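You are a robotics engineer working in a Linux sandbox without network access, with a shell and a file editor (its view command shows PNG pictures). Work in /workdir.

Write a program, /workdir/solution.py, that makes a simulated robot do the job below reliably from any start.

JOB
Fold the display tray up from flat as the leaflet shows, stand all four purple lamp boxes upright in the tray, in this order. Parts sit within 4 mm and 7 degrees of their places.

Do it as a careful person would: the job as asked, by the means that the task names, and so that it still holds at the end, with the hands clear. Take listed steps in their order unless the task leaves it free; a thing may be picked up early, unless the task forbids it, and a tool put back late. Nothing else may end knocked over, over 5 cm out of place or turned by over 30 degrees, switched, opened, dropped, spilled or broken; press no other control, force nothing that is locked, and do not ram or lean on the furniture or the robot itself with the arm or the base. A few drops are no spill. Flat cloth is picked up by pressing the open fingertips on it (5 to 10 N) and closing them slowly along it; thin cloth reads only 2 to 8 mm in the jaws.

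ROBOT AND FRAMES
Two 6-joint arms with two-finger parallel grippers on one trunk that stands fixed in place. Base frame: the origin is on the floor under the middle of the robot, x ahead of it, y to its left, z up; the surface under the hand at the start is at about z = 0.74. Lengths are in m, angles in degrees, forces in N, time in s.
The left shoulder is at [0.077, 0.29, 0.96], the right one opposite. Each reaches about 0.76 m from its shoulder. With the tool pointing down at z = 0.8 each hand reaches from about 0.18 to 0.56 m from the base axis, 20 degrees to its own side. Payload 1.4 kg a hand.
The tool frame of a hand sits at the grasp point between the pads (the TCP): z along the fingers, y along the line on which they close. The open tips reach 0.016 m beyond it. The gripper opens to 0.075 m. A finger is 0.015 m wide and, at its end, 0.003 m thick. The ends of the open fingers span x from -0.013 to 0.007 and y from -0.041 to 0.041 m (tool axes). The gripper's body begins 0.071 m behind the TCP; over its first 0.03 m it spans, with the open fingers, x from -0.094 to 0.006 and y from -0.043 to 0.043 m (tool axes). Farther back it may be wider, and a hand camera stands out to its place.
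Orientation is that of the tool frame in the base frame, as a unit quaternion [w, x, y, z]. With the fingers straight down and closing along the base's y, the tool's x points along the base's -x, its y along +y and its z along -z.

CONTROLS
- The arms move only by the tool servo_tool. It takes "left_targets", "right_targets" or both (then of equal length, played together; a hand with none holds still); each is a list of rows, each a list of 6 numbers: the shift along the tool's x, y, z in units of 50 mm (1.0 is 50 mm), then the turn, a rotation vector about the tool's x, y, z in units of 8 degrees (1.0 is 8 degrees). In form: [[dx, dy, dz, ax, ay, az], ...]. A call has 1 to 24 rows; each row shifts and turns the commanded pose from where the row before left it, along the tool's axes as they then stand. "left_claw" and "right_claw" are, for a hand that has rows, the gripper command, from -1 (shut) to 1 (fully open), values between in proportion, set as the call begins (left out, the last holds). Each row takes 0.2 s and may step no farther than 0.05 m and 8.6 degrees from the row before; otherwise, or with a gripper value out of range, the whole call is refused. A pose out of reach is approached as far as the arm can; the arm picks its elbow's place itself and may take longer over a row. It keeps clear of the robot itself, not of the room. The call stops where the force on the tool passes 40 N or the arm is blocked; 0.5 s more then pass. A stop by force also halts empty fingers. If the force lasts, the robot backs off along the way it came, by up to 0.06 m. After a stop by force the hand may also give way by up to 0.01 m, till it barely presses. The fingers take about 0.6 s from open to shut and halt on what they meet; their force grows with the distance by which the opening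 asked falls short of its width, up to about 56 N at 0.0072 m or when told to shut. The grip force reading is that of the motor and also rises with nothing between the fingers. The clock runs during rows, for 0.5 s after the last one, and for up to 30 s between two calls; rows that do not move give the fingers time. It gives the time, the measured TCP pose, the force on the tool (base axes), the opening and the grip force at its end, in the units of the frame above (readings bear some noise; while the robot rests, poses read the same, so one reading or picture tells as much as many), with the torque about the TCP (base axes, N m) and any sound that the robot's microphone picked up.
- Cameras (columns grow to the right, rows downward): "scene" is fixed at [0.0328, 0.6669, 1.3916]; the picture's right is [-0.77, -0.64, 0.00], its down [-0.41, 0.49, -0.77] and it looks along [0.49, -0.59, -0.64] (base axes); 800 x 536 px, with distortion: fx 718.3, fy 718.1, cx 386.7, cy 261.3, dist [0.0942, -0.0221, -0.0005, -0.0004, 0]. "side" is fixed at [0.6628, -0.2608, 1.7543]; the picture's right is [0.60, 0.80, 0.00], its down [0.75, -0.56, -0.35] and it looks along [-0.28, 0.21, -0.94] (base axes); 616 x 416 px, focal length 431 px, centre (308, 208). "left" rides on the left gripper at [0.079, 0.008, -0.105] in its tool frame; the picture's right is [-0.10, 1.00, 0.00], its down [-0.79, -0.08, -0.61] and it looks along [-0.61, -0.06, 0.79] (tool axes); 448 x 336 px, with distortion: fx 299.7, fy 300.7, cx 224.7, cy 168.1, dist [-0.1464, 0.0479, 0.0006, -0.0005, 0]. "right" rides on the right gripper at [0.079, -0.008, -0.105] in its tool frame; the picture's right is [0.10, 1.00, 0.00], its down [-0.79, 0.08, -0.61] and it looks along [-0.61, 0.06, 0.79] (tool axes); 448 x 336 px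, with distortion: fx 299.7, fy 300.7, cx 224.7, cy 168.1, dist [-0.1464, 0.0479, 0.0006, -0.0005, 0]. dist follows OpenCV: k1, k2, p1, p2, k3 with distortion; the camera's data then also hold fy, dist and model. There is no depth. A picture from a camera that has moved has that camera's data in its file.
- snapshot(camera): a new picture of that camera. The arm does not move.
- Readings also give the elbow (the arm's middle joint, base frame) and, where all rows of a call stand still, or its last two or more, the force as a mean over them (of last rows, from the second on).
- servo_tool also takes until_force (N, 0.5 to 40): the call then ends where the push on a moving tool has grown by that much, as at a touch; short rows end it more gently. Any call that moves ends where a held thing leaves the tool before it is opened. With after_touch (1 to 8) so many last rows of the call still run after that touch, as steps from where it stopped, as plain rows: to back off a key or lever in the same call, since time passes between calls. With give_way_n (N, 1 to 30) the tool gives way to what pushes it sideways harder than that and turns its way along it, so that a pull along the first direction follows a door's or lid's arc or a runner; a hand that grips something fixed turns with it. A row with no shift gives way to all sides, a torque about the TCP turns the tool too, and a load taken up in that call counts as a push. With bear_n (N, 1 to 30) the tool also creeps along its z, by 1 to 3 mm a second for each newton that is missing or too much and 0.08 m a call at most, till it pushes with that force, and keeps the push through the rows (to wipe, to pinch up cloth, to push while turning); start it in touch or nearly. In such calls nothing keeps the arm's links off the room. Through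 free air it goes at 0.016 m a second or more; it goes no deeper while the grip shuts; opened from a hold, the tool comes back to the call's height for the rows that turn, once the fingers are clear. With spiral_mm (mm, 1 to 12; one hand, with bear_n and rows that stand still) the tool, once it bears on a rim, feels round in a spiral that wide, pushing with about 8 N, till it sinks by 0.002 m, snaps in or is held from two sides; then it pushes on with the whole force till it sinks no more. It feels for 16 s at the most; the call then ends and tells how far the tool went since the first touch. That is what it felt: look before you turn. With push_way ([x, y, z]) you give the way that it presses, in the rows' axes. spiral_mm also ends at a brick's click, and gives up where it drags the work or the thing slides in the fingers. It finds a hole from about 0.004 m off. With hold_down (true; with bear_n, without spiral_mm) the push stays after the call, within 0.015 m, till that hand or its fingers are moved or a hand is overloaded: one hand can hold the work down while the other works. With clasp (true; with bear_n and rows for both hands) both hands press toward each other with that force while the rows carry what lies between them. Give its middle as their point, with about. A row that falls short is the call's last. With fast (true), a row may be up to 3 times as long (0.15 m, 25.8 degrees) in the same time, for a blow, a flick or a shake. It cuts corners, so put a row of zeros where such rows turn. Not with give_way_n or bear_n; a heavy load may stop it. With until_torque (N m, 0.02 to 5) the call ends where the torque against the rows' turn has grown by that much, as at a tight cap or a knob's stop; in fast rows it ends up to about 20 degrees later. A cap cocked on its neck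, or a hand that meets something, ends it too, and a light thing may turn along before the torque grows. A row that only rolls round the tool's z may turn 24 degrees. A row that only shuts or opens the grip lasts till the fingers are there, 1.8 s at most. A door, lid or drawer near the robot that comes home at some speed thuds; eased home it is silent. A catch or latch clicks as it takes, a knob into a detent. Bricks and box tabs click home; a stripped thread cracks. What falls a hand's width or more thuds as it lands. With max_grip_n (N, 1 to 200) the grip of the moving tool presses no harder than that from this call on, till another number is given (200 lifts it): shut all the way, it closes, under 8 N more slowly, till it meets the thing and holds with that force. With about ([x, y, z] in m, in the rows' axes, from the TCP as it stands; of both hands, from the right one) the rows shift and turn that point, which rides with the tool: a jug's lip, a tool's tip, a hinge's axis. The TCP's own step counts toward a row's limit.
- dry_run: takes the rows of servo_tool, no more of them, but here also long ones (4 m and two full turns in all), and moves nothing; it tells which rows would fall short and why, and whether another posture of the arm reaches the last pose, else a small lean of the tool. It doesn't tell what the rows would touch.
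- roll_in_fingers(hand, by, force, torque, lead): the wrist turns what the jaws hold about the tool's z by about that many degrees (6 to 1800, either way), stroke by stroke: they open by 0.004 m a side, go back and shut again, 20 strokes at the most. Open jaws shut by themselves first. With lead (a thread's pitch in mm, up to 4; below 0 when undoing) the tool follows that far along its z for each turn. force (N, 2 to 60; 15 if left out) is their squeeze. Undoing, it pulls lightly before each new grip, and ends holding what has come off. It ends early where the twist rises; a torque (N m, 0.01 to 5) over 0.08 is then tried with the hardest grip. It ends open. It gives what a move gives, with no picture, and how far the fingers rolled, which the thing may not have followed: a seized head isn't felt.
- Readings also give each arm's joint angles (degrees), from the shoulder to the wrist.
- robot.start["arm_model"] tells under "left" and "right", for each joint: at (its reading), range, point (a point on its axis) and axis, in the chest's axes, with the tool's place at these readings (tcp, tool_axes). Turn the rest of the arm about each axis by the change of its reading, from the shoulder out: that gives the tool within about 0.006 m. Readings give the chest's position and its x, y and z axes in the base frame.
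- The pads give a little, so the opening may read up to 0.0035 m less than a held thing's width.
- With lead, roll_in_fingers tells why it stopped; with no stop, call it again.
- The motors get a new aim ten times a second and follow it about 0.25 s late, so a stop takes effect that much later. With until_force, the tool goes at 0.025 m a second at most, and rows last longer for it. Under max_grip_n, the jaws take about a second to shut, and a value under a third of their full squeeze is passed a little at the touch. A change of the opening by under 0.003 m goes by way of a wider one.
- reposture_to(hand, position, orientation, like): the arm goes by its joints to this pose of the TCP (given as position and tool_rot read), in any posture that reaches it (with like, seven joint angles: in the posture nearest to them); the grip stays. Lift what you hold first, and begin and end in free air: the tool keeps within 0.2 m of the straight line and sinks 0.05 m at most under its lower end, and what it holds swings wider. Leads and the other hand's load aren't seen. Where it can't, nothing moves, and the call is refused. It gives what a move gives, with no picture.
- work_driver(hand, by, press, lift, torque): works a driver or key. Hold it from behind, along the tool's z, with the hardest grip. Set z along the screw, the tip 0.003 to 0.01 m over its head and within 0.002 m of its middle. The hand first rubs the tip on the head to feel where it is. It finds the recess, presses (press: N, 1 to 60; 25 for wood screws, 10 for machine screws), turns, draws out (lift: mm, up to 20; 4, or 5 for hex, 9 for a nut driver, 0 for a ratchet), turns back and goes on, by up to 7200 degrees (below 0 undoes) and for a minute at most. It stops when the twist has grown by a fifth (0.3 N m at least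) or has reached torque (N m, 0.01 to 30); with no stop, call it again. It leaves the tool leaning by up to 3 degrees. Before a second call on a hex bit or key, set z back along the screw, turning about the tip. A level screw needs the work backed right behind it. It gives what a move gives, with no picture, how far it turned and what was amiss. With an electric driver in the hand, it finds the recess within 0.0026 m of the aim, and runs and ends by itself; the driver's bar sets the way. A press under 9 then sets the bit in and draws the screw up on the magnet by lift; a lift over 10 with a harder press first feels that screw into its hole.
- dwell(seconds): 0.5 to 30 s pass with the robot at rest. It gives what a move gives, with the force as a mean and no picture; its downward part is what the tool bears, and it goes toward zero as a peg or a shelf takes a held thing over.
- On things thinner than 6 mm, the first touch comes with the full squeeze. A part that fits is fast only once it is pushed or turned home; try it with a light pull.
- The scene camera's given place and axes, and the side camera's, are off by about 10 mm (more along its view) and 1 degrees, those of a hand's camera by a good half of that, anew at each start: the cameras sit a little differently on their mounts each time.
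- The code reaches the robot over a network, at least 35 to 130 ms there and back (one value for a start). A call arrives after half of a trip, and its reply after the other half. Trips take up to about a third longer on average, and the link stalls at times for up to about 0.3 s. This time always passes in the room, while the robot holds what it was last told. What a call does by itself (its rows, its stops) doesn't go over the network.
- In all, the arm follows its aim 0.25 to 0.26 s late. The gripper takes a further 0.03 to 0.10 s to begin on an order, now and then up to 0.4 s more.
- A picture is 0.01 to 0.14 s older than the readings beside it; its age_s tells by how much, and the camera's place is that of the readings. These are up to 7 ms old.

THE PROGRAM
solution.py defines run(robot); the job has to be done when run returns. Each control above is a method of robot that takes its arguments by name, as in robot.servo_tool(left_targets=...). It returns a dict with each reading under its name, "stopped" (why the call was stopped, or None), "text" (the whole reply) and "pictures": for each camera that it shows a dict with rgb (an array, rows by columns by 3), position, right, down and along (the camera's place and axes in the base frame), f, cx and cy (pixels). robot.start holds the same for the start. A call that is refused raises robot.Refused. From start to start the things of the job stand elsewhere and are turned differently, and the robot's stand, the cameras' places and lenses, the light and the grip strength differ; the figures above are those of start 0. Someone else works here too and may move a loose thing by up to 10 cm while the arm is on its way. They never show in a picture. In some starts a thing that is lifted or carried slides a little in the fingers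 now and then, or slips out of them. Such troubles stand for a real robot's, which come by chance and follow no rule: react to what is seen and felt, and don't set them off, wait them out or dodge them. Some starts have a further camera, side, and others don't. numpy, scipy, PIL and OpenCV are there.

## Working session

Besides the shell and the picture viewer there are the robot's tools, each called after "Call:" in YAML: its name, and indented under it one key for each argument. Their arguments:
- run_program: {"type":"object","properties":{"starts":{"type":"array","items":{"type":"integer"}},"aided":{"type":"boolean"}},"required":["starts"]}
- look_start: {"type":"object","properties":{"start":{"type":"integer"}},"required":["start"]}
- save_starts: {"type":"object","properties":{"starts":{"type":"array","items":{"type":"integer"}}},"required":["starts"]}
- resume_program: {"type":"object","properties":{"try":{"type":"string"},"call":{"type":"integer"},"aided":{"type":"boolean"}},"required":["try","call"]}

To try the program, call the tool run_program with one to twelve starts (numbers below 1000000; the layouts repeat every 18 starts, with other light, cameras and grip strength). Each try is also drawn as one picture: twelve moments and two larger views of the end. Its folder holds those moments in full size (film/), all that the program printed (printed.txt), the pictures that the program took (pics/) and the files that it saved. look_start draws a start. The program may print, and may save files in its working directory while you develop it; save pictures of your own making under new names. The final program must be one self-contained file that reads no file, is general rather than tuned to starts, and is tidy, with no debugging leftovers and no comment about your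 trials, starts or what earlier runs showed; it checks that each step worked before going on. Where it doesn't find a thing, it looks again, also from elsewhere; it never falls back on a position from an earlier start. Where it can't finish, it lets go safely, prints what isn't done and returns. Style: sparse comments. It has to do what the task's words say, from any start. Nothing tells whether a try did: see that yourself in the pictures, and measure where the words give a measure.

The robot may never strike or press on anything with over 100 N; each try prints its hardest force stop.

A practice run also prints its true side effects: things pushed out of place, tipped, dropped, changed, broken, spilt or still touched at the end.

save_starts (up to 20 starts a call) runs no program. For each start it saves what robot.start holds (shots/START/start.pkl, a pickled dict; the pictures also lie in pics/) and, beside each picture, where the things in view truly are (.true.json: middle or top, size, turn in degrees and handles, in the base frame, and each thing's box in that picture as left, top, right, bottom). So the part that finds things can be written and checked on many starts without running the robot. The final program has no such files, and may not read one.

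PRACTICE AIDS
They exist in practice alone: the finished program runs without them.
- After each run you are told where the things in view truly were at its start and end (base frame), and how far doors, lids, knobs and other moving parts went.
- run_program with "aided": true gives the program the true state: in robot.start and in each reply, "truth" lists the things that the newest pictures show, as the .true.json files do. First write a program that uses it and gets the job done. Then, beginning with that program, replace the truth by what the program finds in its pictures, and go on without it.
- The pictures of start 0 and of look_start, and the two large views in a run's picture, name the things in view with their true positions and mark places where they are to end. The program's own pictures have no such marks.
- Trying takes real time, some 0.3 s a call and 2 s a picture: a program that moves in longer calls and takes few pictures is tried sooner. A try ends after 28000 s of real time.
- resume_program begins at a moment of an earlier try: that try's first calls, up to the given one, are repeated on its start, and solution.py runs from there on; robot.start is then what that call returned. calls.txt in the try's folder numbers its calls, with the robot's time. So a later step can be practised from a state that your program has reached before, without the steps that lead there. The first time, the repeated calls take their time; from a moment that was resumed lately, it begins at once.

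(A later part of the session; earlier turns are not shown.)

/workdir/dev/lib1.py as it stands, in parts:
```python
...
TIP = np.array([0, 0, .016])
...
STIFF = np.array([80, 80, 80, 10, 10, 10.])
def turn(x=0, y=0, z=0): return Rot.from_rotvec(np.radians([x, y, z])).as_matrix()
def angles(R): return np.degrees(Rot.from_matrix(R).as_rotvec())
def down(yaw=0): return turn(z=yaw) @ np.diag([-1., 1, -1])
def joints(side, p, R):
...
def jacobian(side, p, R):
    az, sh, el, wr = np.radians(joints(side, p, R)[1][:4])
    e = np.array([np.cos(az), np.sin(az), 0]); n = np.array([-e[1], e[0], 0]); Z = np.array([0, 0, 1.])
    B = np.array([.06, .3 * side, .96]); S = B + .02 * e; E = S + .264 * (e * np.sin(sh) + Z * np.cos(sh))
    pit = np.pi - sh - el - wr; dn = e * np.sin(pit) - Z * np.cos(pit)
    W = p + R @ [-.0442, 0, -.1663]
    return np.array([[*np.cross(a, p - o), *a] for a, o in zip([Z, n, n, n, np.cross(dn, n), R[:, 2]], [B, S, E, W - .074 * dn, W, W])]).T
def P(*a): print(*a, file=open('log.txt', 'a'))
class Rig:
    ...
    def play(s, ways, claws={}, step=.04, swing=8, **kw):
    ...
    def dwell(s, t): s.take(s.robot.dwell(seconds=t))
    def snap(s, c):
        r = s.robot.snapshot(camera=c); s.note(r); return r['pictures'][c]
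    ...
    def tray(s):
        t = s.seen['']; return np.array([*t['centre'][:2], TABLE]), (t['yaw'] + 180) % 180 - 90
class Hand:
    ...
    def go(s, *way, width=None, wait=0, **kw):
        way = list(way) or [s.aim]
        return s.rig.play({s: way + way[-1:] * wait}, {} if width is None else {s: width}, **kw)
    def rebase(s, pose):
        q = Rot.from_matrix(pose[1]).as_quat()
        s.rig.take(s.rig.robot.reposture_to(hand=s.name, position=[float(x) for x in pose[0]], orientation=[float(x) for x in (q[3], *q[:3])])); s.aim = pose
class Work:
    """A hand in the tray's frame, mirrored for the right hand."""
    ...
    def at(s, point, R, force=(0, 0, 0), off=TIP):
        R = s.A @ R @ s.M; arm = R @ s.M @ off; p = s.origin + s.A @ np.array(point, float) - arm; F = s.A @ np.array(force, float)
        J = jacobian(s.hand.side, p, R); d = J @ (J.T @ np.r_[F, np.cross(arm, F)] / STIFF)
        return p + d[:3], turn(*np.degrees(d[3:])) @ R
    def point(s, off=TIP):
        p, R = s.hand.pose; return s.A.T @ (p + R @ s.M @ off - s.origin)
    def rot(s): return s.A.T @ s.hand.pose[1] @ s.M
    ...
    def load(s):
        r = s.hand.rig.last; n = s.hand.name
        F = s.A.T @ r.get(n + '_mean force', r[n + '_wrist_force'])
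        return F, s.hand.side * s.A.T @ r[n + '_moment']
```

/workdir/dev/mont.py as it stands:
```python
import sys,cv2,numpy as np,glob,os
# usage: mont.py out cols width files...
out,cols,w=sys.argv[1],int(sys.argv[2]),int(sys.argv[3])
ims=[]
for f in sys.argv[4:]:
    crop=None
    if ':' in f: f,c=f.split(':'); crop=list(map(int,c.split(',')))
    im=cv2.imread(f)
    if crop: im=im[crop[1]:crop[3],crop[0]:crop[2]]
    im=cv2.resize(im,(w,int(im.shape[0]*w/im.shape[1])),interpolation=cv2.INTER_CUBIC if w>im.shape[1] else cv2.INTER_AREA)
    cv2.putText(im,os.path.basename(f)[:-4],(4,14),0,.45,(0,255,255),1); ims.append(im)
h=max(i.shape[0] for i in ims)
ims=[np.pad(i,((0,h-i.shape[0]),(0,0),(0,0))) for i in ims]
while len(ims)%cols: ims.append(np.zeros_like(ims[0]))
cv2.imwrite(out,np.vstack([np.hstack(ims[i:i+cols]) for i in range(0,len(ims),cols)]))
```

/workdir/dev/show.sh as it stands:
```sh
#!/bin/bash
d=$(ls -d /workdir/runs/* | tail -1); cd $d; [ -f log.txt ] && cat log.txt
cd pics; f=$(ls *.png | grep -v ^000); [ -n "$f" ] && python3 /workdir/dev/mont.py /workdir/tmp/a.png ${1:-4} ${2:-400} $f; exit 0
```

```bash
cd /workdir/dev; python - <<'E'
s=open('lib1.py').read()
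s=s.replace("def P(*a)","""def forward(side, q):
    az, sh, el, wr, yaw, roll = np.radians(q)
    e = np.array([np.cos(az), np.sin(az), 0]); n = np.array([-e[1], e[0], 0]); Z = np.array([0, 0, 1.])
    fore = sh + el - np.radians(13.76); pit = np.pi - sh - el - wr; dn = e * np.sin(pit) - Z * np.cos(pit)
    W = [.06, .3 * side, .96] + e * (.02 + .264 * np.sin(sh) + .2523 * np.sin(fore)) + Z * (.264 * np.cos(sh) + .2523 * np.cos(fore)) + .074 * dn
    z = dn * np.cos(yaw) + n * np.sin(yaw); x = Rot.from_rotvec(z * roll).apply(-e * np.cos(pit) - Z * np.sin(pit))
    R = np.array([x, np.cross(z, x), z]).T
    return W - R @ [-.0442, 0, -.1663], R
def P(*a)""")
s=s.replace("""        J = jacobian(s.hand.side, p, R); d = J @ (J.T @ np.r_[F, np.cross(arm, F)] / STIFF)
        return p + d[:3], turn(*np.degrees(d[3:])) @ R
""","""        d, q = joints(s.hand.side, p, R)
        if d > .514 or abs(q[3]) > 87 or abs(q[5]) > 117: P('  REACH', point, d, q.round())
        return forward(s.hand.side, q + np.degrees(jacobian(s.hand.side, p, R).T @ np.r_[F, np.cross(arm, F)] / STIFF))
    def hover(s, point, R, width=None, **kw):
        pose = s.at(point, R); s.hand.go(pose, width=width, **kw); s.hand.rebase(pose)
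""")
open('lib1.py','w').write(s)
E
cat > wall.py <<'E'
CREASE = .0465
def long_wall(rig, hand, k, side_lean, Y=.09):
    W = Work(hand, *rig.tray()); R0 = turn(x=-side_lean) @ down(-90)
    def R(a): return turn(y=-k * a) @ R0
    def lean(): return -k * angles(W.rot() @ R0.T)[1]
    def inner(w=None): return TIP + [.004, -k * ((w or hand.width) / 2 + .001), 0]
    def share():
        F, M = W.load(); return k * M[1] / max(F[2], 4) / (hand.width / 2 + .001)
    def rep(tag): W.rep(tag, 'lean %.1f sh %.1f' % (lean(), share()))
    a = -7
    W.hover([k * .072, Y, .09], R(a), .066, max_grip_n=200)
    for attempt in range(3):
        W = Work(hand, *rig.tray()); mid = [k * .072, Y]
        hand.go(W.at([*mid, .02], R(a)), width=.066, max_grip_n=200); rep('hover')
        hand.go(W.at([*mid, .003], R(a), [0, 0, -3]), step=.008)
        mid = W.point()[:2]
        def press(*fs, **kw): hand.go(*[W.at([*mid, .002], R(a), [0, 0, -f]) for f in fs], **kw)
        press(6, 9, 12); rep('land')
        while share() < 0 and a < 8:
            a += 1.2 if share() < -.7 else .6; press(12)
        level = a; a -= .4; rep('lev'); press(12, width=.054); rep('cl')
        mid = W.point()[:2]
        press(15, 19, 23)
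        while share() < .7 and a < level + 3:
            a += .5; press(23)
        hand.go(wait=4, width=0, max_grip_n=14); rep('sq')
        near = inner(); n = W.point(near); n[2] = .002
        hand.go(*[W.at(n, R(a + b), [0, 0, -22], near) for b in (3, 9, 16)]); rep('rock')
        if hand.width > .044: break
        a = level - 3; hand.go(W.at([*mid, .02], R(a)))
    else: return False
    hand.go(*[W.at(n, R(a + b), [0, 0, -19], near) for b in (24, 32, 39)], wait=2, width=0, max_grip_n=14); rep('rock')
    hand.go(*[W.at(n, R(a + b), [0, 0, -10], near) for b in (29, 22, 16)])
    c = np.array([n[0] + k * (hand.width - .05 if hand.width > .044 else .003), n[1], .0015]); up = level + 2.5
    hand.go(width=.072, wait=1, max_grip_n=200); rep('open')
    for cycle in range(5):
        near = inner(.072); n = c - [k * .01, 0, -.001]
        hand.go(W.at(n + [0, 0, .008], R(level + 6), off=near), W.at(n + [0, 0, .004], R(level), off=near), W.at(n, R(level), [0, 0, -3], near), W.at(n, R(level), [0, 0, -6], near)); rep('land')
        hand.go(width=0, wait=3); rep('close')
        if hand.width < .001: return False
        t = W.point(); flat = hand.width < .004
        if flat: c[0] = t[0] - k * t[2] * np.tan(np.radians(up - lean()))
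        off = TIP + W.rot().T @ (c - t); a0 = lean(); top = up + 46 if flat else a0 + 38
        hand.go(*[W.at(c, R(b), [0, 0, -6], off) for b in np.linspace(a0, top, 8)], wait=1); rep('lean')
        done = flat and hand.width > .001
        if done: rig.dwell(20); rep('held')
        hand.go(*[W.at(c, R(b), [0, 0, -2], off) for b in np.linspace(top, a0, 8)[1:]])
        hand.go(width=.04 if done else .072, wait=2); rep('open')
        if done: break
    hand.go(W.at([*W.point()[:2], .09], R(0))); rep('off')
    return done
E
cat > ends.py <<'E'
HOLD_R = turn(x=-20) @ down(-90)
class Holder:
    def __init__(s, rig, hand):
        s.rig, s.hand, s.W = rig, hand, Work(hand, *rig.tray()); W = s.W
        s.p = np.array([-CREASE - .002, .025, .018])
        W.hover(s.p + [-.004, .02, .08], HOLD_R, .05, max_grip_n=200)
        hand.go(W.at(s.p + [-.004, 0, 0], HOLD_R)); hand.go(W.at(s.p, HOLD_R), width=0, wait=2)
        s.p[2] = W.point()[2]; s.press(); W.rep('hold')
    def pressed(s, f=20): return [s.W.at(s.p, HOLD_R, [0, 0, -f * x]) for x in (0, .35, .7, 1)]
    def press(s, f=20): s.hand.go(*s.pressed(f))
    def tilt(s, a):
        c = np.array([s.p[0], .1257, 0]); off = TIP + HOLD_R.T @ (c - s.p)
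        s.hand.go(*s.pressed()[::-1], s.W.at(c, turn(x=-a) @ HOLD_R, [0, 0, 2], off), step=.01); s.W.rep('tilt')
    def release(s):
        s.hand.go(*s.pressed()[::-1]); s.hand.go(width=.045, wait=1); s.hand.go(s.W.at(s.p + [0, .03, .1], HOLD_R))
def ear(rig, hand, k):
    W = Work(hand, *rig.tray()); R = down()
    def at(a, f, z=.03, gap=0):
        c, s = np.cos(np.radians(a)), np.sin(np.radians(a)); n = np.array([-k * c, -s, 0])
        reach = abs(c) * (.007 if n[0] < 0 else .016) + s * .006 + .002 + gap
        return W.at(np.array([k * .049, .1225, z]) + .028 * np.array([-k * s, c, 0]) - reach * n, R, f * n)
    hand.go(at(0, 0, .085, .022), width=0); hand.go(at(0, 0, .03, .022)); W.rep('ear')
    for seg in ((0, 20, 40), (60, 80), (100, 118, 135)):
        hand.go(*[at(a, 1 + a / 50) for a in seg], step=.015); W.rep('push')
    rig.dwell(10); W.rep('held')
    hand.go(*[at(a, 0) for a in (110, 85, 60)], at(60, 0, .085), step=.02); W.rep('off')
def end_wall(rig, hand, holder):
    W = Work(hand, *rig.tray()); X = -.005
    def under(phi, lam, f):
        p, e = np.radians([phi, 110 - lam])
        return W.at([X, .1257 + .114 * np.cos(p) - .028 * np.cos(e) + .002, .0015 + .114 * np.sin(p) - .028 * np.sin(e)], turn(x=-lam) @ down(), f * np.array([0, -np.sin(p + .6), np.cos(p + .6)]))
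    R = turn(x=-50) @ down()
    hand.go(W.at([X, .27, .09], turn(x=-25) @ down()), W.at([X, .27, .014], R)); W.rep('ready')
    holder.tilt(8)
    hand.go(W.at([X, .222, .014], R), step=.02); W.rep('under'); rig.snap('scene')
    rig.play({hand: [under(24, 50, 1), under(28, 48, 1), under(32, 46, 1.5), under(36, 42, 1.5)], holder.hand: holder.pressed()}, step=.015); W.rep('lift'); rig.snap(holder.hand.name)
    hand.go(*[under(phi, lam, 2) for phi, lam in ((48, 34), (60, 24), (72, 12))], step=.015); W.rep('raise')
    w = .05; pad = TIP - [0, w / 2, 0]
    def on(Y, z, fy, fz, pad=pad): return W.at([X, Y, z], down(), [0, fy, fz], pad)
    hand.go(on(.14, .088, -2, 0), width=w, step=.015); W.rep('up'); rig.snap(holder.hand.name)
    for p in ((.115, .088, -3, 0), (.097, .078, -3, -2), (.086, .062, -2, -3), (.085, .045, 0, -4)):
        hand.go(on(*p), step=.01); W.rep('roll')
    rig.snap(holder.hand.name); rig.snap(hand.name)
    hand.go(W.at([X, .113, .028], down(), [0, 0, -4]), width=.034, step=.01); W.rep('tuck')
    hand.go(W.at([X, .122, .02], down(), [0, 0, -4]), width=0, wait=3, step=.01); W.rep('pinch'); rig.snap(hand.name)
    hand.go(width=.04, wait=2); W.rep('open')
    hand.go(W.at([X, .122, .1], down())); W.rep('off'); rig.snap(hand.name)
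E
cat > e7.py <<'E'
def run(robot):
    rig = Rig(robot)
    rig.right.go((np.array([.35, -.3, .95]), down()))
    if not (long_wall(rig, rig.left, 1, 10) and long_wall(rig, rig.left, -1, 22, .1)): return
    rig.left.go((np.array([.35, .3, .9]), down()))
    h = Holder(rig, rig.right)
    ear(rig, rig.left, 1); ear(rig, rig.left, -1)
    end_wall(rig, rig.left, h)
E
cat lib1.py wall.py ends.py e7.py > ../solution.py; python -c "
from lib1 import *
p=np.array([.4,.1,.76]);R=turn(10,20,5)@down(-80);q=joints(1,p,R)[1];print(forward(1,q)[0]-p,abs(forward(1,q)[1]-R).max())"
```

```text
[ 0. -0.  0.] 1.6653345369377348e-16
```

Call:
run_program:
  starts: [17]
  aided: true

```text
start 17: the program ran to its end; ended at 45 s after 23 calls; force stops 0; side effects: counter tray back is still touched; picture: runs/026_start17/film.png
truly, at the start (base frame, m): display tray middle [0.376, -0.001, 0.741], turned -93.0 degrees; purple lamp box middle [0.528, 0.413, 0.788], turned 162.0 degrees; purple lamp box middle [0.399, 0.424, 0.788], turned 149.0 degrees; purple lamp box middle [0.563, -0.213, 0.788], turned -125.0 degrees; purple lamp box middle [0.601, -0.044, 0.788], turned 166.0 degrees; display tray left inner wall middle [0.388, 0.21, 0.741], turned to -0.0 degrees (shut 90.0, open 0.0); display tray left wall top middle [0.386, 0.181, 0.741], turned to -0.0 degrees (shut 90.0, open 0.0); display tray left front ear middle [0.313, 0.145, 0.741], turned to 0.0 degrees (shut 90.0, open 0.0); display tray left outer wall middle [0.385, 0.152, 0.741], turned to 0.0 degrees (shut 90.0, open 0.0); display tray left back ear middle [0.455, 0.138, 0.741], turned to 0.0 degrees (shut 90.0, open 0.0); display tray front wall middle [0.303, 0.003, 0.741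], turned to -0.0 degrees (shut 90.0, open 0.0); display tray right inner wall middle [0.365, -0.212, 0.741], turned to -0.0 degrees (shut 90.0, open 0.0); display tray back wall middle [0.449, -0.005, 0.741], turned to -0.0 degrees (shut 90.0, open 0.0); display tray right wall top middle [0.366, -0.183, 0.741], turned to -0.0 degrees (shut 90.0, open 0.0); display tray right outer wall middle [0.368, -0.153, 0.741], turned to 0.0 degrees (shut 90.0, open 0.0); display tray right front ear middle [0.297, -0.139, 0.741], turned to 0.0 degrees (shut 90.0, open 0.0)
truly, at the end (base frame, m): display tray middle [0.371, -0.006, 0.767], turned -86.0 degrees; purple lamp box middle [0.528, 0.413, 0.788], turned 162.0 degrees; purple lamp box middle [0.399, 0.424, 0.788], turned 149.0 degrees; purple lamp box middle [0.563, -0.213, 0.788], turned -125.0 degrees; purple lamp box middle [0.601, -0.044, 0.788], turned 166.0 degrees; display tray left back ear middle [0.426, 0.14, 0.742], turned to 1.7 degrees (shut 90.0, open 0.0); display tray back wall middle [0.437, -0.002, 0.742], turned to 31.5 degrees (shut 90.0, open 0.0); display tray left outer wall middle [0.362, 0.146, 0.767], turned to 1.4 degrees (shut 90.0, open 0.0); display tray left wall top middle [0.36, 0.176, 0.768], turned to 0.1 degrees (shut 90.0, open 0.0); display tray left inner wall middle [0.358, 0.205, 0.768], turned to 0.0 degrees (shut 90.0, open 0.0); display tray left front ear middle [0.302, 0.132, 0.805], turned to 0.1 degrees (shut 90.0, open 0.0); display tray front wall middle [0.31, -0.01, 0.806], turned to 0.3 degrees (shut 90.0, open 0.0); display tray right inner wall middle [0.386, -0.217, 0.768], turned to -0.0 degrees (shut 90.0, open 0.0); display tray right front ear middle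 [0.32, -0.152, 0.805], turned to 0.1 degrees (shut 90.0, open 0.0); display tray right wall top middle [0.384, -0.188, 0.767], turned to -0.1 degrees (shut 90.0, open 0.0); display tray right back ear middle [0.445, -0.144, 0.742], turned to 0.0 degrees (shut 90.0, open 0.0)
truly, parts that move: display tray left inner wall turns from 90 (shut) to 0 (open) degrees: -0 at the start, -0 to -0 on the way, 0 at the end; display tray left wall top turns from 90 (shut) to 0 (open) degrees: -0 at the start, -0 to 0.1 on the way, 0.1 at the end; display tray left front ear turns from 90 (shut) to 0 (open) degrees: 0 at the start, 0 to 0.1 on the way, 0.1 at the end; display tray left outer wall turns from 90 (shut) to 0 (open) degrees: 0 at the start, 0 to 3 on the way, 1.4 at the end; display tray left back ear turns from 90 (shut) to 0 (open) degrees: 0 at the start, 0 to 1.7 on the way, 1.7 at the end; display tray front wall turns from 90 (shut) to 0 (open) degrees: -0 at the start, -0 to 0.3 on the way, 0.3 at the end; display tray right inner wall turns from 90 (shut) to 0 (open) degrees: -0 at the start, -0 to -0 on the way, -0 at the end; display tray back wall turns from 90 (shut) to 0 (open) degrees: -0 at the start, -0 to 73.4 on the way, 31.5 at the end
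```

```bash
cd /workdir/dev; bash show.sh 4 448
```

```text
hover l [74.5 89.6 23.5] F [ 0  0 -2] w 65.9/0 lean -6.6 sh 0.8  T[0.376, -0.001, -3, 0]
land l [71.5 92.6  2.5] F [  0   0 -12] w 65.7/0 lean -6.9 sh -1.2  T[0.376, -0.001, -3, 0]
lev l [70.8 91.4  1.5] F [  0   0 -12] w 65.9/0 lean -3.7 sh 1.0  T[0.376, -0.001, -3, 0]
cl l [69.9 91.   1.3] F [  0   0 -11] w 54.0/0 lean -3.8 sh 1.0  T[0.375, -0.001, -3, 0]
sq l [68.9 91.9  0.3] F [  0   0 -23] w 52.9/13 lean -4.0 sh 0.7  T[0.375, -0.001, -3, 0]
rock l [67.  91.3  5.5] F [  3   0 -22] w 52.5/10 lean 11.3 sh 1.3 bw=17 T[0.375, -0.001, -3, 0]
rock l [56.1 92.1  6.2] F [ -2   1 -13] w 32.8/0 lean 33.0 sh -0.1 bw=9 T[0.374, -0.001, -3, 0]
open l [81.6 92.1 11. ] F [-1 -1 -8] w 71.6/0 lean 15.3 sh 0.5 bw=9 T[0.376, 0.0, -4, 0]
land l [70.  91.9  2.2] F [ 1  0 -5] w 71.8/0 lean -3.1 sh 1.0 bw=9 T[0.375, 0.0, -4, 0]
close l [76.3 90.1 18.6] F [  2   0 -13] w 16.2/58 lean -2.2 sh 5.3 bw=30 T[0.368, -0.002, -3, 0]
lean l [55.4 88.9 36.5] F [ 4  0 -9] w 12.6/58 lean 34.6 sh 6.3 bw=73 T[0.368, -0.002, -3, 0]
  EXTRA left hand out of reach, approached as far as the arm can row 1 (row 1: the arm can't take that pose from this posture; short by 0.0 m and 3.0 degrees)
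open l [56.9 90.9 45. ] F [0 0 0] w 71.8/0 lean -5.9 sh 0.2 bw=37 T[0.355, -0.002, 0, 0]
land l [83.1 88.4  0.6] F [  2   0 -13] w 72.0/2 lean -3.8 sh 0.9 bw=33 lbe=2 low=3 T[0.364, -0.002, 0, 33]
close l [76.9 88.4  1.8] F [  3   0 -16] w 0.0/44 lean -5.6 sh 7.0 bw=32 lbe=2 T[0.371, -0.006, 4, 32]
```

```bash
cd /workdir/dev; ls -la; cat lib1.py
```

```text
total 84
drwxr-xr-x 2 agent agent 4096 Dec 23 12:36 .
drwxr-xr-x 8 agent agent 4096 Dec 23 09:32 ..
-rw-r--r-- 1 agent agent  481 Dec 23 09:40 a1.py
-rw-r--r-- 1 agent agent 1834 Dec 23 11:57 a2.py
-rw-r--r-- 1 agent agent  632 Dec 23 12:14 a3.py
-rw-r--r-- 1 agent agent 1566 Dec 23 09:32 e1.py
-rw-r--r-- 1 agent agent 1617 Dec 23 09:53 e2.py
-rw-r--r-- 1 agent agent  898 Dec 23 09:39 e3.py
-rw-r--r-- 1 agent agent 1889 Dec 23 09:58 e4.py
-rw-r--r-- 1 agent agent 2789 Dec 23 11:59 e5.py
-rw-r--r-- 1 agent agent 2727 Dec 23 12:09 e6.py
-rw-r--r-- 1 agent agent  348 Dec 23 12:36 e7.py
-rw-r--r-- 1 agent agent 2237 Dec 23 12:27 e8.py
-rw-r--r-- 1 agent agent 3252 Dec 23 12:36 ends.py
-rw-r--r-- 1 agent agent 5349 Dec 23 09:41 lib0.py
-rw-r--r-- 1 agent agent 7441 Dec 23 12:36 lib1.py
-rw-r--r-- 1 agent agent  763 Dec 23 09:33 mont.py
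-rwxr-xr-x 1 agent agent  218 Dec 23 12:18 show.sh
-rw-r--r-- 1 agent agent 2952 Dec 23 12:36 wall.py
import numpy as np, cv2
from scipy.spatial.transform import Rotation as Rot
np.set_printoptions(precision=4, suppress=True, linewidth=200)
TABLE = 0.74
TIP = np.array([0, 0, .016])
FLIP = np.diag([1., -1, 1])
STIFF = np.array([80, 80, 80, 10, 10, 10.])
def turn(x=0, y=0, z=0): return Rot.from_rotvec(np.radians([x, y, z])).as_matrix()
def angles(R): return np.degrees(Rot.from_matrix(R).as_rotvec())
def down(yaw=0): return turn(z=yaw) @ np.diag([-1., 1, -1])
def joints(side, p, R):
    W = p + R @ [-.0442, 0, -.1663] - [.06, .3 * side, .96]
    az = np.arctan2(W[1], W[0]); e = np.array([np.cos(az), np.sin(az), 0]); n = np.array([-e[1], e[0], 0])
    z = R[:, 2]; pit = np.arctan2(z @ e, -z[2])
    r, h = W @ e - .02 - .074 * np.sin(pit), W[2] + .074 * np.cos(pit)
    d, a, b = np.hypot(r, h), .264, .2523
    sh = 90 - np.degrees(np.arctan2(h, r) + np.arccos(np.clip((a * a + d * d - b * b) / (2 * a * d), -1, 1)))
    el = 193.76 - np.degrees(np.arccos(np.clip((a * a + b * b - d * d) / (2 * a * b), -1, 1)))
    x0 = -(e * np.cos(pit) + np.array([0, 0, np.sin(pit)]))
    roll = np.arctan2(np.cross(x0, R[:, 0]) @ z, x0 @ R[:, 0])
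    return d, np.array([np.degrees(az), sh, el, 180 - np.degrees(pit) - sh - el, np.degrees(np.arcsin(z @ n)), np.degrees(roll)])
def jacobian(side, p, R):
    az, sh, el, wr = np.radians(joints(side, p, R)[1][:4])
    e = np.array([np.cos(az), np.sin(az), 0]); n = np.array([-e[1], e[0], 0]); Z = np.array([0, 0, 1.])
    B = np.array([.06, .3 * side, .96]); S = B + .02 * e; E = S + .264 * (e * np.sin(sh) + Z * np.cos(sh))
    pit = np.pi - sh - el - wr; dn = e * np.sin(pit) - Z * np.cos(pit)
    W = p + R @ [-.0442, 0, -.1663]
    return np.array([[*np.cross(a, p - o), *a] for a, o in zip([Z, n, n, n, np.cross(dn, n), R[:, 2]], [B, S, E, W - .074 * dn, W, W])]).T
def forward(side, q):
    az, sh, el, wr, yaw, roll = np.radians(q)
    e = np.array([np.cos(az), np.sin(az), 0]); n = np.array([-e[1], e[0], 0]); Z = np.array([0, 0, 1.])
    fore = sh + el - np.radians(13.76); pit = np.pi - sh - el - wr; dn = e * np.sin(pit) - Z * np.cos(pit)
    W = [.06, .3 * side, .96] + e * (.02 + .264 * np.sin(sh) + .2523 * np.sin(fore)) + Z * (.264 * np.cos(sh) + .2523 * np.cos(fore)) + .074 * dn
    z = dn * np.cos(yaw) + n * np.sin(yaw); x = Rot.from_rotvec(z * roll).apply(-e * np.cos(pit) - Z * np.sin(pit))
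    R = np.array([x, np.cross(z, x), z]).T
    return W - R @ [-.0442, 0, -.1663], R
def P(*a): print(*a, file=open('log.txt', 'a'))
class Rig:
    def __init__(s, robot):
        s.robot, s.last = robot, robot.start
        s.left, s.right = Hand(s, 'left', 1), Hand(s, 'right', -1)
        s.seen = {}; s.note(robot.start)
    def note(s, r):
        for x in r.get('truth') or []:
            if x['name'].startswith('display'): s.seen[x['name'][13:]] = x
    def take(s, reply):
        s.last = reply; s.note(reply)
        short = [k for k in reply if 'as far as' in k or 'short' in k]
        for k in reply:
            if k != 't' and not any(w in k for w in ('stopped','text','position','tool_rot','wrist_force','mean force','_moment','grip_width','gripper_force','joint angles','elbow','allow a turn','chest','truth','pictures','stops so far')): P('  EXTRA', k, reply[k])
        if reply['stopped']: P('  STOP', reply['stopped'])
        return short
    def play(s, ways, claws={}, step=.04, swing=8, **kw):
        rows = {h: h.rows(w, step, swing) for h, w in ways.items()}
        n = max(map(len, rows.values()))
        for i in range(0, n, 24):
            args = {h.name + '_targets': (r + [[0.] * 6] * n)[i:min(i + 24, n)] for h, r in rows.items()}
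            args.update({h.name + '_claw': float(np.clip(w / .0375 - 1, -1, 1)) for h, w in claws.items()})
            short = s.take(s.robot.servo_tool(**args, **kw))
            if short or s.last['stopped']:
                for h in rows: h.aim = h.pose
                return False
        return True
    def dwell(s, t): s.take(s.robot.dwell(seconds=t))
    def snap(s, c):
        r = s.robot.snapshot(camera=c); s.note(r); return r['pictures'][c]
    def state(s):
        t = s.seen['']
        return ' '.join('%s=%.0f' % (''.join(w[0] for w in k.split()), x['now']) for k, x in sorted(s.seen.items()) if k and abs(x['now']) > 1.5) + ' T%s' % [*t['centre'][:2], round((t['yaw'] + 180) % 180 - 90), t['tilt']]
    def tray(s):
        t = s.seen['']; return np.array([*t['centre'][:2], TABLE]), (t['yaw'] + 180) % 180 - 90
class Hand:
    def __init__(s, rig, name, side):
        s.rig, s.name, s.side = rig, name, side; s.aim = s.pose
    @property
    def pose(s):
        w, *v = s.rig.last[s.name + '_tool_rot']
        return np.array(s.rig.last[s.name + '_position'], float), Rot.from_quat([*v, w]).as_matrix()
    @property
    def width(s): return s.rig.last[s.name + '_grip_width']
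    @property
    def squeeze(s): return s.rig.last[s.name + '_gripper_force']
    def rows(s, way, step, swing):
        p, R = s.aim; out = []
        for q, Q in way:
            w = angles(R.T @ Q)
            n = max(1, int(np.ceil(max(np.linalg.norm(q - p) / step, np.linalg.norm(w) / swing))))
            d = (q - p) / n
            for _ in range(n):
                out.append([float(x) for x in (*(R.T @ d / .05), *(w / n / 8))]); R = R @ turn(*w / n); p = p + d
        s.aim = p, R
        return out
    def go(s, *way, width=None, wait=0, **kw):
        way = list(way) or [s.aim]
        return s.rig.play({s: way + way[-1:] * wait}, {} if width is None else {s: width}, **kw)
    def rebase(s, pose):
        q = Rot.from_matrix(pose[1]).as_quat()
        s.rig.take(s.rig.robot.reposture_to(hand=s.name, position=[float(x) for x in pose[0]], orientation=[float(x) for x in (q[3], *q[:3])])); s.aim = pose
class Work:
    """A hand in the tray's frame, mirrored for the right hand."""
    def __init__(s, hand, origin, yaw):
        s.hand, s.origin = hand, np.array(origin, float)
        s.M = FLIP if hand.side < 0 else np.eye(3); s.A = turn(z=yaw) @ s.M
    def at(s, point, R, force=(0, 0, 0), off=TIP):
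        R = s.A @ R @ s.M; arm = R @ s.M @ off; p = s.origin + s.A @ np.array(point, float) - arm; F = s.A @ np.array(force, float)
        d, q = joints(s.hand.side, p, R)
        if d > .514 or abs(q[3]) > 87 or abs(q[5]) > 117: P('  REACH', point, d, q.round())
        return forward(s.hand.side, q + np.degrees(jacobian(s.hand.side, p, R).T @ np.r_[F, np.cross(arm, F)] / STIFF))
    def hover(s, point, R, width=None, **kw):
        pose = s.at(point, R); s.hand.go(pose, width=width, **kw); s.hand.rebase(pose)
    def point(s, off=TIP):
        p, R = s.hand.pose; return s.A.T @ (p + R @ s.M @ off - s.origin)
    def rot(s): return s.A.T @ s.hand.pose[1] @ s.M
    def felt(s):
        h = s.hand; p, R = h.pose; J = jacobian(h.side, p, R); Jt = J[:3] + np.cross(J[3:].T, R @ TIP).T
        w = 1 / np.array([.4, .7, .5, .06, .06, .06])
        return s.A.T @ np.linalg.lstsq(Jt.T * w[:, None], np.radians(joints(h.side, *h.aim)[1] - joints(h.side, p, R)[1]) * STIFF * w, rcond=None)[0]
    def rep(s, tag, *more):
        P(tag, s.hand.name[0], (s.point() * 1000).round(1), 'F', s.felt().round().astype(int), 'w %.1f/%.0f' % (s.hand.width * 1000, s.hand.squeeze), *more, s.hand.rig.state())
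    def load(s):
        r = s.hand.rig.last; n = s.hand.name
        F = s.A.T @ r.get(n + '_mean force', r[n + '_wrist_force'])
        return F, s.hand.side * s.A.T @ r[n + '_moment']
```

```bash
cd /workdir/dev; cat wall.py; echo ------; cat ends.py; echo ------; cat e7.py; echo -----; cat show.sh; cat mont.py
```

```text
CREASE = .0465
def long_wall(rig, hand, k, side_lean, Y=.09):
    W = Work(hand, *rig.tray()); R0 = turn(x=-side_lean) @ down(-90)
    def R(a): return turn(y=-k * a) @ R0
    def lean(): return -k * angles(W.rot() @ R0.T)[1]
    def inner(w=None): return TIP + [.004, -k * ((w or hand.width) / 2 + .001), 0]
    def share():
        F, M = W.load(); return k * M[1] / max(F[2], 4) / (hand.width / 2 + .001)
    def rep(tag): W.rep(tag, 'lean %.1f sh %.1f' % (lean(), share()))
    a = -7
    W.hover([k * .072, Y, .09], R(a), .066, max_grip_n=200)
    for attempt in range(3):
        W = Work(hand, *rig.tray()); mid = [k * .072, Y]
        hand.go(W.at([*mid, .02], R(a)), width=.066, max_grip_n=200); rep('hover')
        hand.go(W.at([*mid, .003], R(a), [0, 0, -3]), step=.008)
        mid = W.point()[:2]
        def press(*fs, **kw): hand.go(*[W.at([*mid, .002], R(a), [0, 0, -f]) for f in fs], **kw)
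        press(6, 9, 12); rep('land')
        while share() < 0 and a < 8:
            a += 1.2 if share() < -.7 else .6; press(12)
        level = a; a -= .4; rep('lev'); press(12, width=.054); rep('cl')
        mid = W.point()[:2]
        press(15, 19, 23)
        while share() < .7 and a < level + 3:
            a += .5; press(23)
        hand.go(wait=4, width=0, max_grip_n=14); rep('sq')
        near = inner(); n = W.point(near); n[2] = .002
        hand.go(*[W.at(n, R(a + b), [0, 0, -22], near) for b in (3, 9, 16)]); rep('rock')
        if hand.width > .044: break
        a = level - 3; hand.go(W.at([*mid, .02], R(a)))
    else: return False
    hand.go(*[W.at(n, R(a + b), [0, 0, -19], near) for b in (24, 32, 39)], wait=2, width=0, max_grip_n=14); rep('rock')
    hand.go(*[W.at(n, R(a + b), [0, 0, -10], near) for b in (29, 22, 16)])
    c = np.array([n[0] + k * (hand.width - .05 if hand.width > .044 else .003), n[1], .0015]); up = level + 2.5
    hand.go(width=.072, wait=1, max_grip_n=200); rep('open')
    for cycle in range(5):
        near = inner(.072); n = c - [k * .01, 0, -.001]
        hand.go(W.at(n + [0, 0, .008], R(level + 6), off=near), W.at(n + [0, 0, .004], R(level), off=near), W.at(n, R(level), [0, 0, -3], near), W.at(n, R(level), [0, 0, -6], near)); rep('land')
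        hand.go(width=0, wait=3); rep('close')
        if hand.width < .001: return False
        t = W.point(); flat = hand.width < .004
        if flat: c[0] = t[0] - k * t[2] * np.tan(np.radians(up - lean()))
        off = TIP + W.rot().T @ (c - t); a0 = lean(); top = up + 46 if flat else a0 + 38
        hand.go(*[W.at(c, R(b), [0, 0, -6], off) for b in np.linspace(a0, top, 8)], wait=1); rep('lean')
        done = flat and hand.width > .001
        if done: rig.dwell(20); rep('held')
        hand.go(*[W.at(c, R(b), [0, 0, -2], off) for b in np.linspace(top, a0, 8)[1:]])
        hand.go(width=.04 if done else .072, wait=2); rep('open')
        if done: break
    hand.go(W.at([*W.point()[:2], .09], R(0))); rep('off')
    return done
------
HOLD_R = turn(x=-20) @ down(-90)
class Holder:
    def __init__(s, rig, hand):
        s.rig, s.hand, s.W = rig, hand, Work(hand, *rig.tray()); W = s.W
        s.p = np.array([-CREASE - .002, .025, .018])
        W.hover(s.p + [-.004, .02, .08], HOLD_R, .05, max_grip_n=200)
        hand.go(W.at(s.p + [-.004, 0, 0], HOLD_R)); hand.go(W.at(s.p, HOLD_R), width=0, wait=2)
        s.p[2] = W.point()[2]; s.press(); W.rep('hold')
    def pressed(s, f=20): return [s.W.at(s.p, HOLD_R, [0, 0, -f * x]) for x in (0, .35, .7, 1)]
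    def press(s, f=20): s.hand.go(*s.pressed(f))
    def tilt(s, a):
        c = np.array([s.p[0], .1257, 0]); off = TIP + HOLD_R.T @ (c - s.p)
        s.hand.go(*s.pressed()[::-1], s.W.at(c, turn(x=-a) @ HOLD_R, [0, 0, 2], off), step=.01); s.W.rep('tilt')
    def release(s):
        s.hand.go(*s.pressed()[::-1]); s.hand.go(width=.045, wait=1); s.hand.go(s.W.at(s.p + [0, .03, .1], HOLD_R))
def ear(rig, hand, k):
    W = Work(hand, *rig.tray()); R = down()
    def at(a, f, z=.03, gap=0):
        c, s = np.cos(np.radians(a)), np.sin(np.radians(a)); n = np.array([-k * c, -s, 0])
        reach = abs(c) * (.007 if n[0] < 0 else .016) + s * .006 + .002 + gap
        return W.at(np.array([k * .049, .1225, z]) + .028 * np.array([-k * s, c, 0]) - reach * n, R, f * n)
    hand.go(at(0, 0, .085, .022), width=0); hand.go(at(0, 0, .03, .022)); W.rep('ear')
    for seg in ((0, 20, 40), (60, 80), (100, 118, 135)):
        hand.go(*[at(a, 1 + a / 50) for a in seg], step=.015); W.rep('push')
    rig.dwell(10); W.rep('held')
    hand.go(*[at(a, 0) for a in (110, 85, 60)], at(60, 0, .085), step=.02); W.rep('off')
def end_wall(rig, hand, holder):
    W = Work(hand, *rig.tray()); X = -.005
    def under(phi, lam, f):
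        p, e = np.radians([phi, 110 - lam])
        return W.at([X, .1257 + .114 * np.cos(p) - .028 * np.cos(e) + .002, .0015 + .114 * np.sin(p) - .028 * np.sin(e)], turn(x=-lam) @ down(), f * np.array([0, -np.sin(p + .6), np.cos(p + .6)]))
    R = turn(x=-50) @ down()
    hand.go(W.at([X, .27, .09], turn(x=-25) @ down()), W.at([X, .27, .014], R)); W.rep('ready')
    holder.tilt(8)
    hand.go(W.at([X, .222, .014], R), step=.02); W.rep('under'); rig.snap('scene')
    rig.play({hand: [under(24, 50, 1), under(28, 48, 1), under(32, 46, 1.5), under(36, 42, 1.5)], holder.hand: holder.pressed()}, step=.015); W.rep('lift'); rig.snap(holder.hand.name)
    hand.go(*[under(phi, lam, 2) for phi, lam in ((48, 34), (60, 24), (72, 12))], step=.015); W.rep('raise')
    w = .05; pad = TIP - [0, w / 2, 0]
    def on(Y, z, fy, fz, pad=pad): return W.at([X, Y, z], down(), [0, fy, fz], pad)
    hand.go(on(.14, .088, -2, 0), width=w, step=.015); W.rep('up'); rig.snap(holder.hand.name)
    for p in ((.115, .088, -3, 0), (.097, .078, -3, -2), (.086, .062, -2, -3), (.085, .045, 0, -4)):
        hand.go(on(*p), step=.01); W.rep('roll')
    rig.snap(holder.hand.name); rig.snap(hand.name)
    hand.go(W.at([X, .113, .028], down(), [0, 0, -4]), width=.034, step=.01); W.rep('tuck')
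    hand.go(W.at([X, .122, .02], down(), [0, 0, -4]), width=0, wait=3, step=.01); W.rep('pinch'); rig.snap(hand.name)
    hand.go(width=.04, wait=2); W.rep('open')
    hand.go(W.at([X, .122, .1], down())); W.rep('off'); rig.snap(hand.name)
------
def run(robot):
    rig = Rig(robot)
    rig.right.go((np.array([.35, -.3, .95]), down()))
    if not (long_wall(rig, rig.left, 1, 10) and long_wall(rig, rig.left, -1, 22, .1)): return
    rig.left.go((np.array([.35, .3, .9]), down()))
    h = Holder(rig, rig.right)
    ear(rig, rig.left, 1); ear(rig, rig.left, -1)
    end_wall(rig, rig.left, h)
-----
#!/bin/bash
d=$(ls -d /workdir/runs/* | tail -1); cd $d; [ -f log.txt ] && cat log.txt
cd pics; f=$(ls *.png | grep -v ^000); [ -n "$f" ] && python3 /workdir/dev/mont.py /workdir/tmp/a.png ${1:-4} ${2:-400} $f; exit 0
import sys,cv2,numpy as np,glob,os
# usage: mont.py out cols width files...
out,cols,w=sys.argv[1],int(sys.argv[2]),int(sys.argv[3])
ims=[]
for f in sys.argv[4:]:
    crop=None
    if ':' in f: f,c=f.split(':'); crop=list(map(int,c.split(',')))
    im=cv2.imread(f)
    if crop: im=im[crop[1]:crop[3],crop[0]:crop[2]]
    im=cv2.resize(im,(w,int(im.shape[0]*w/im.shape[1])),interpolation=cv2.INTER_CUBIC if w>im.shape[1] else cv2.INTER_AREA)
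    cv2.putText(im,os.path.basename(f)[:-4],(4,14),0,.45,(0,255,255),1); ims.append(im)
h=max(i.shape[0] for i in ims)
ims=[np.pad(i,((0,h-i.shape[0]),(0,0),(0,0))) for i in ims]
while len(ims)%cols: ims.append(np.zeros_like(ims[0]))
cv2.imwrite(out,np.vstack([np.hstack(ims[i:i+cols]) for i in range(0,len(ims),cols)]))
```

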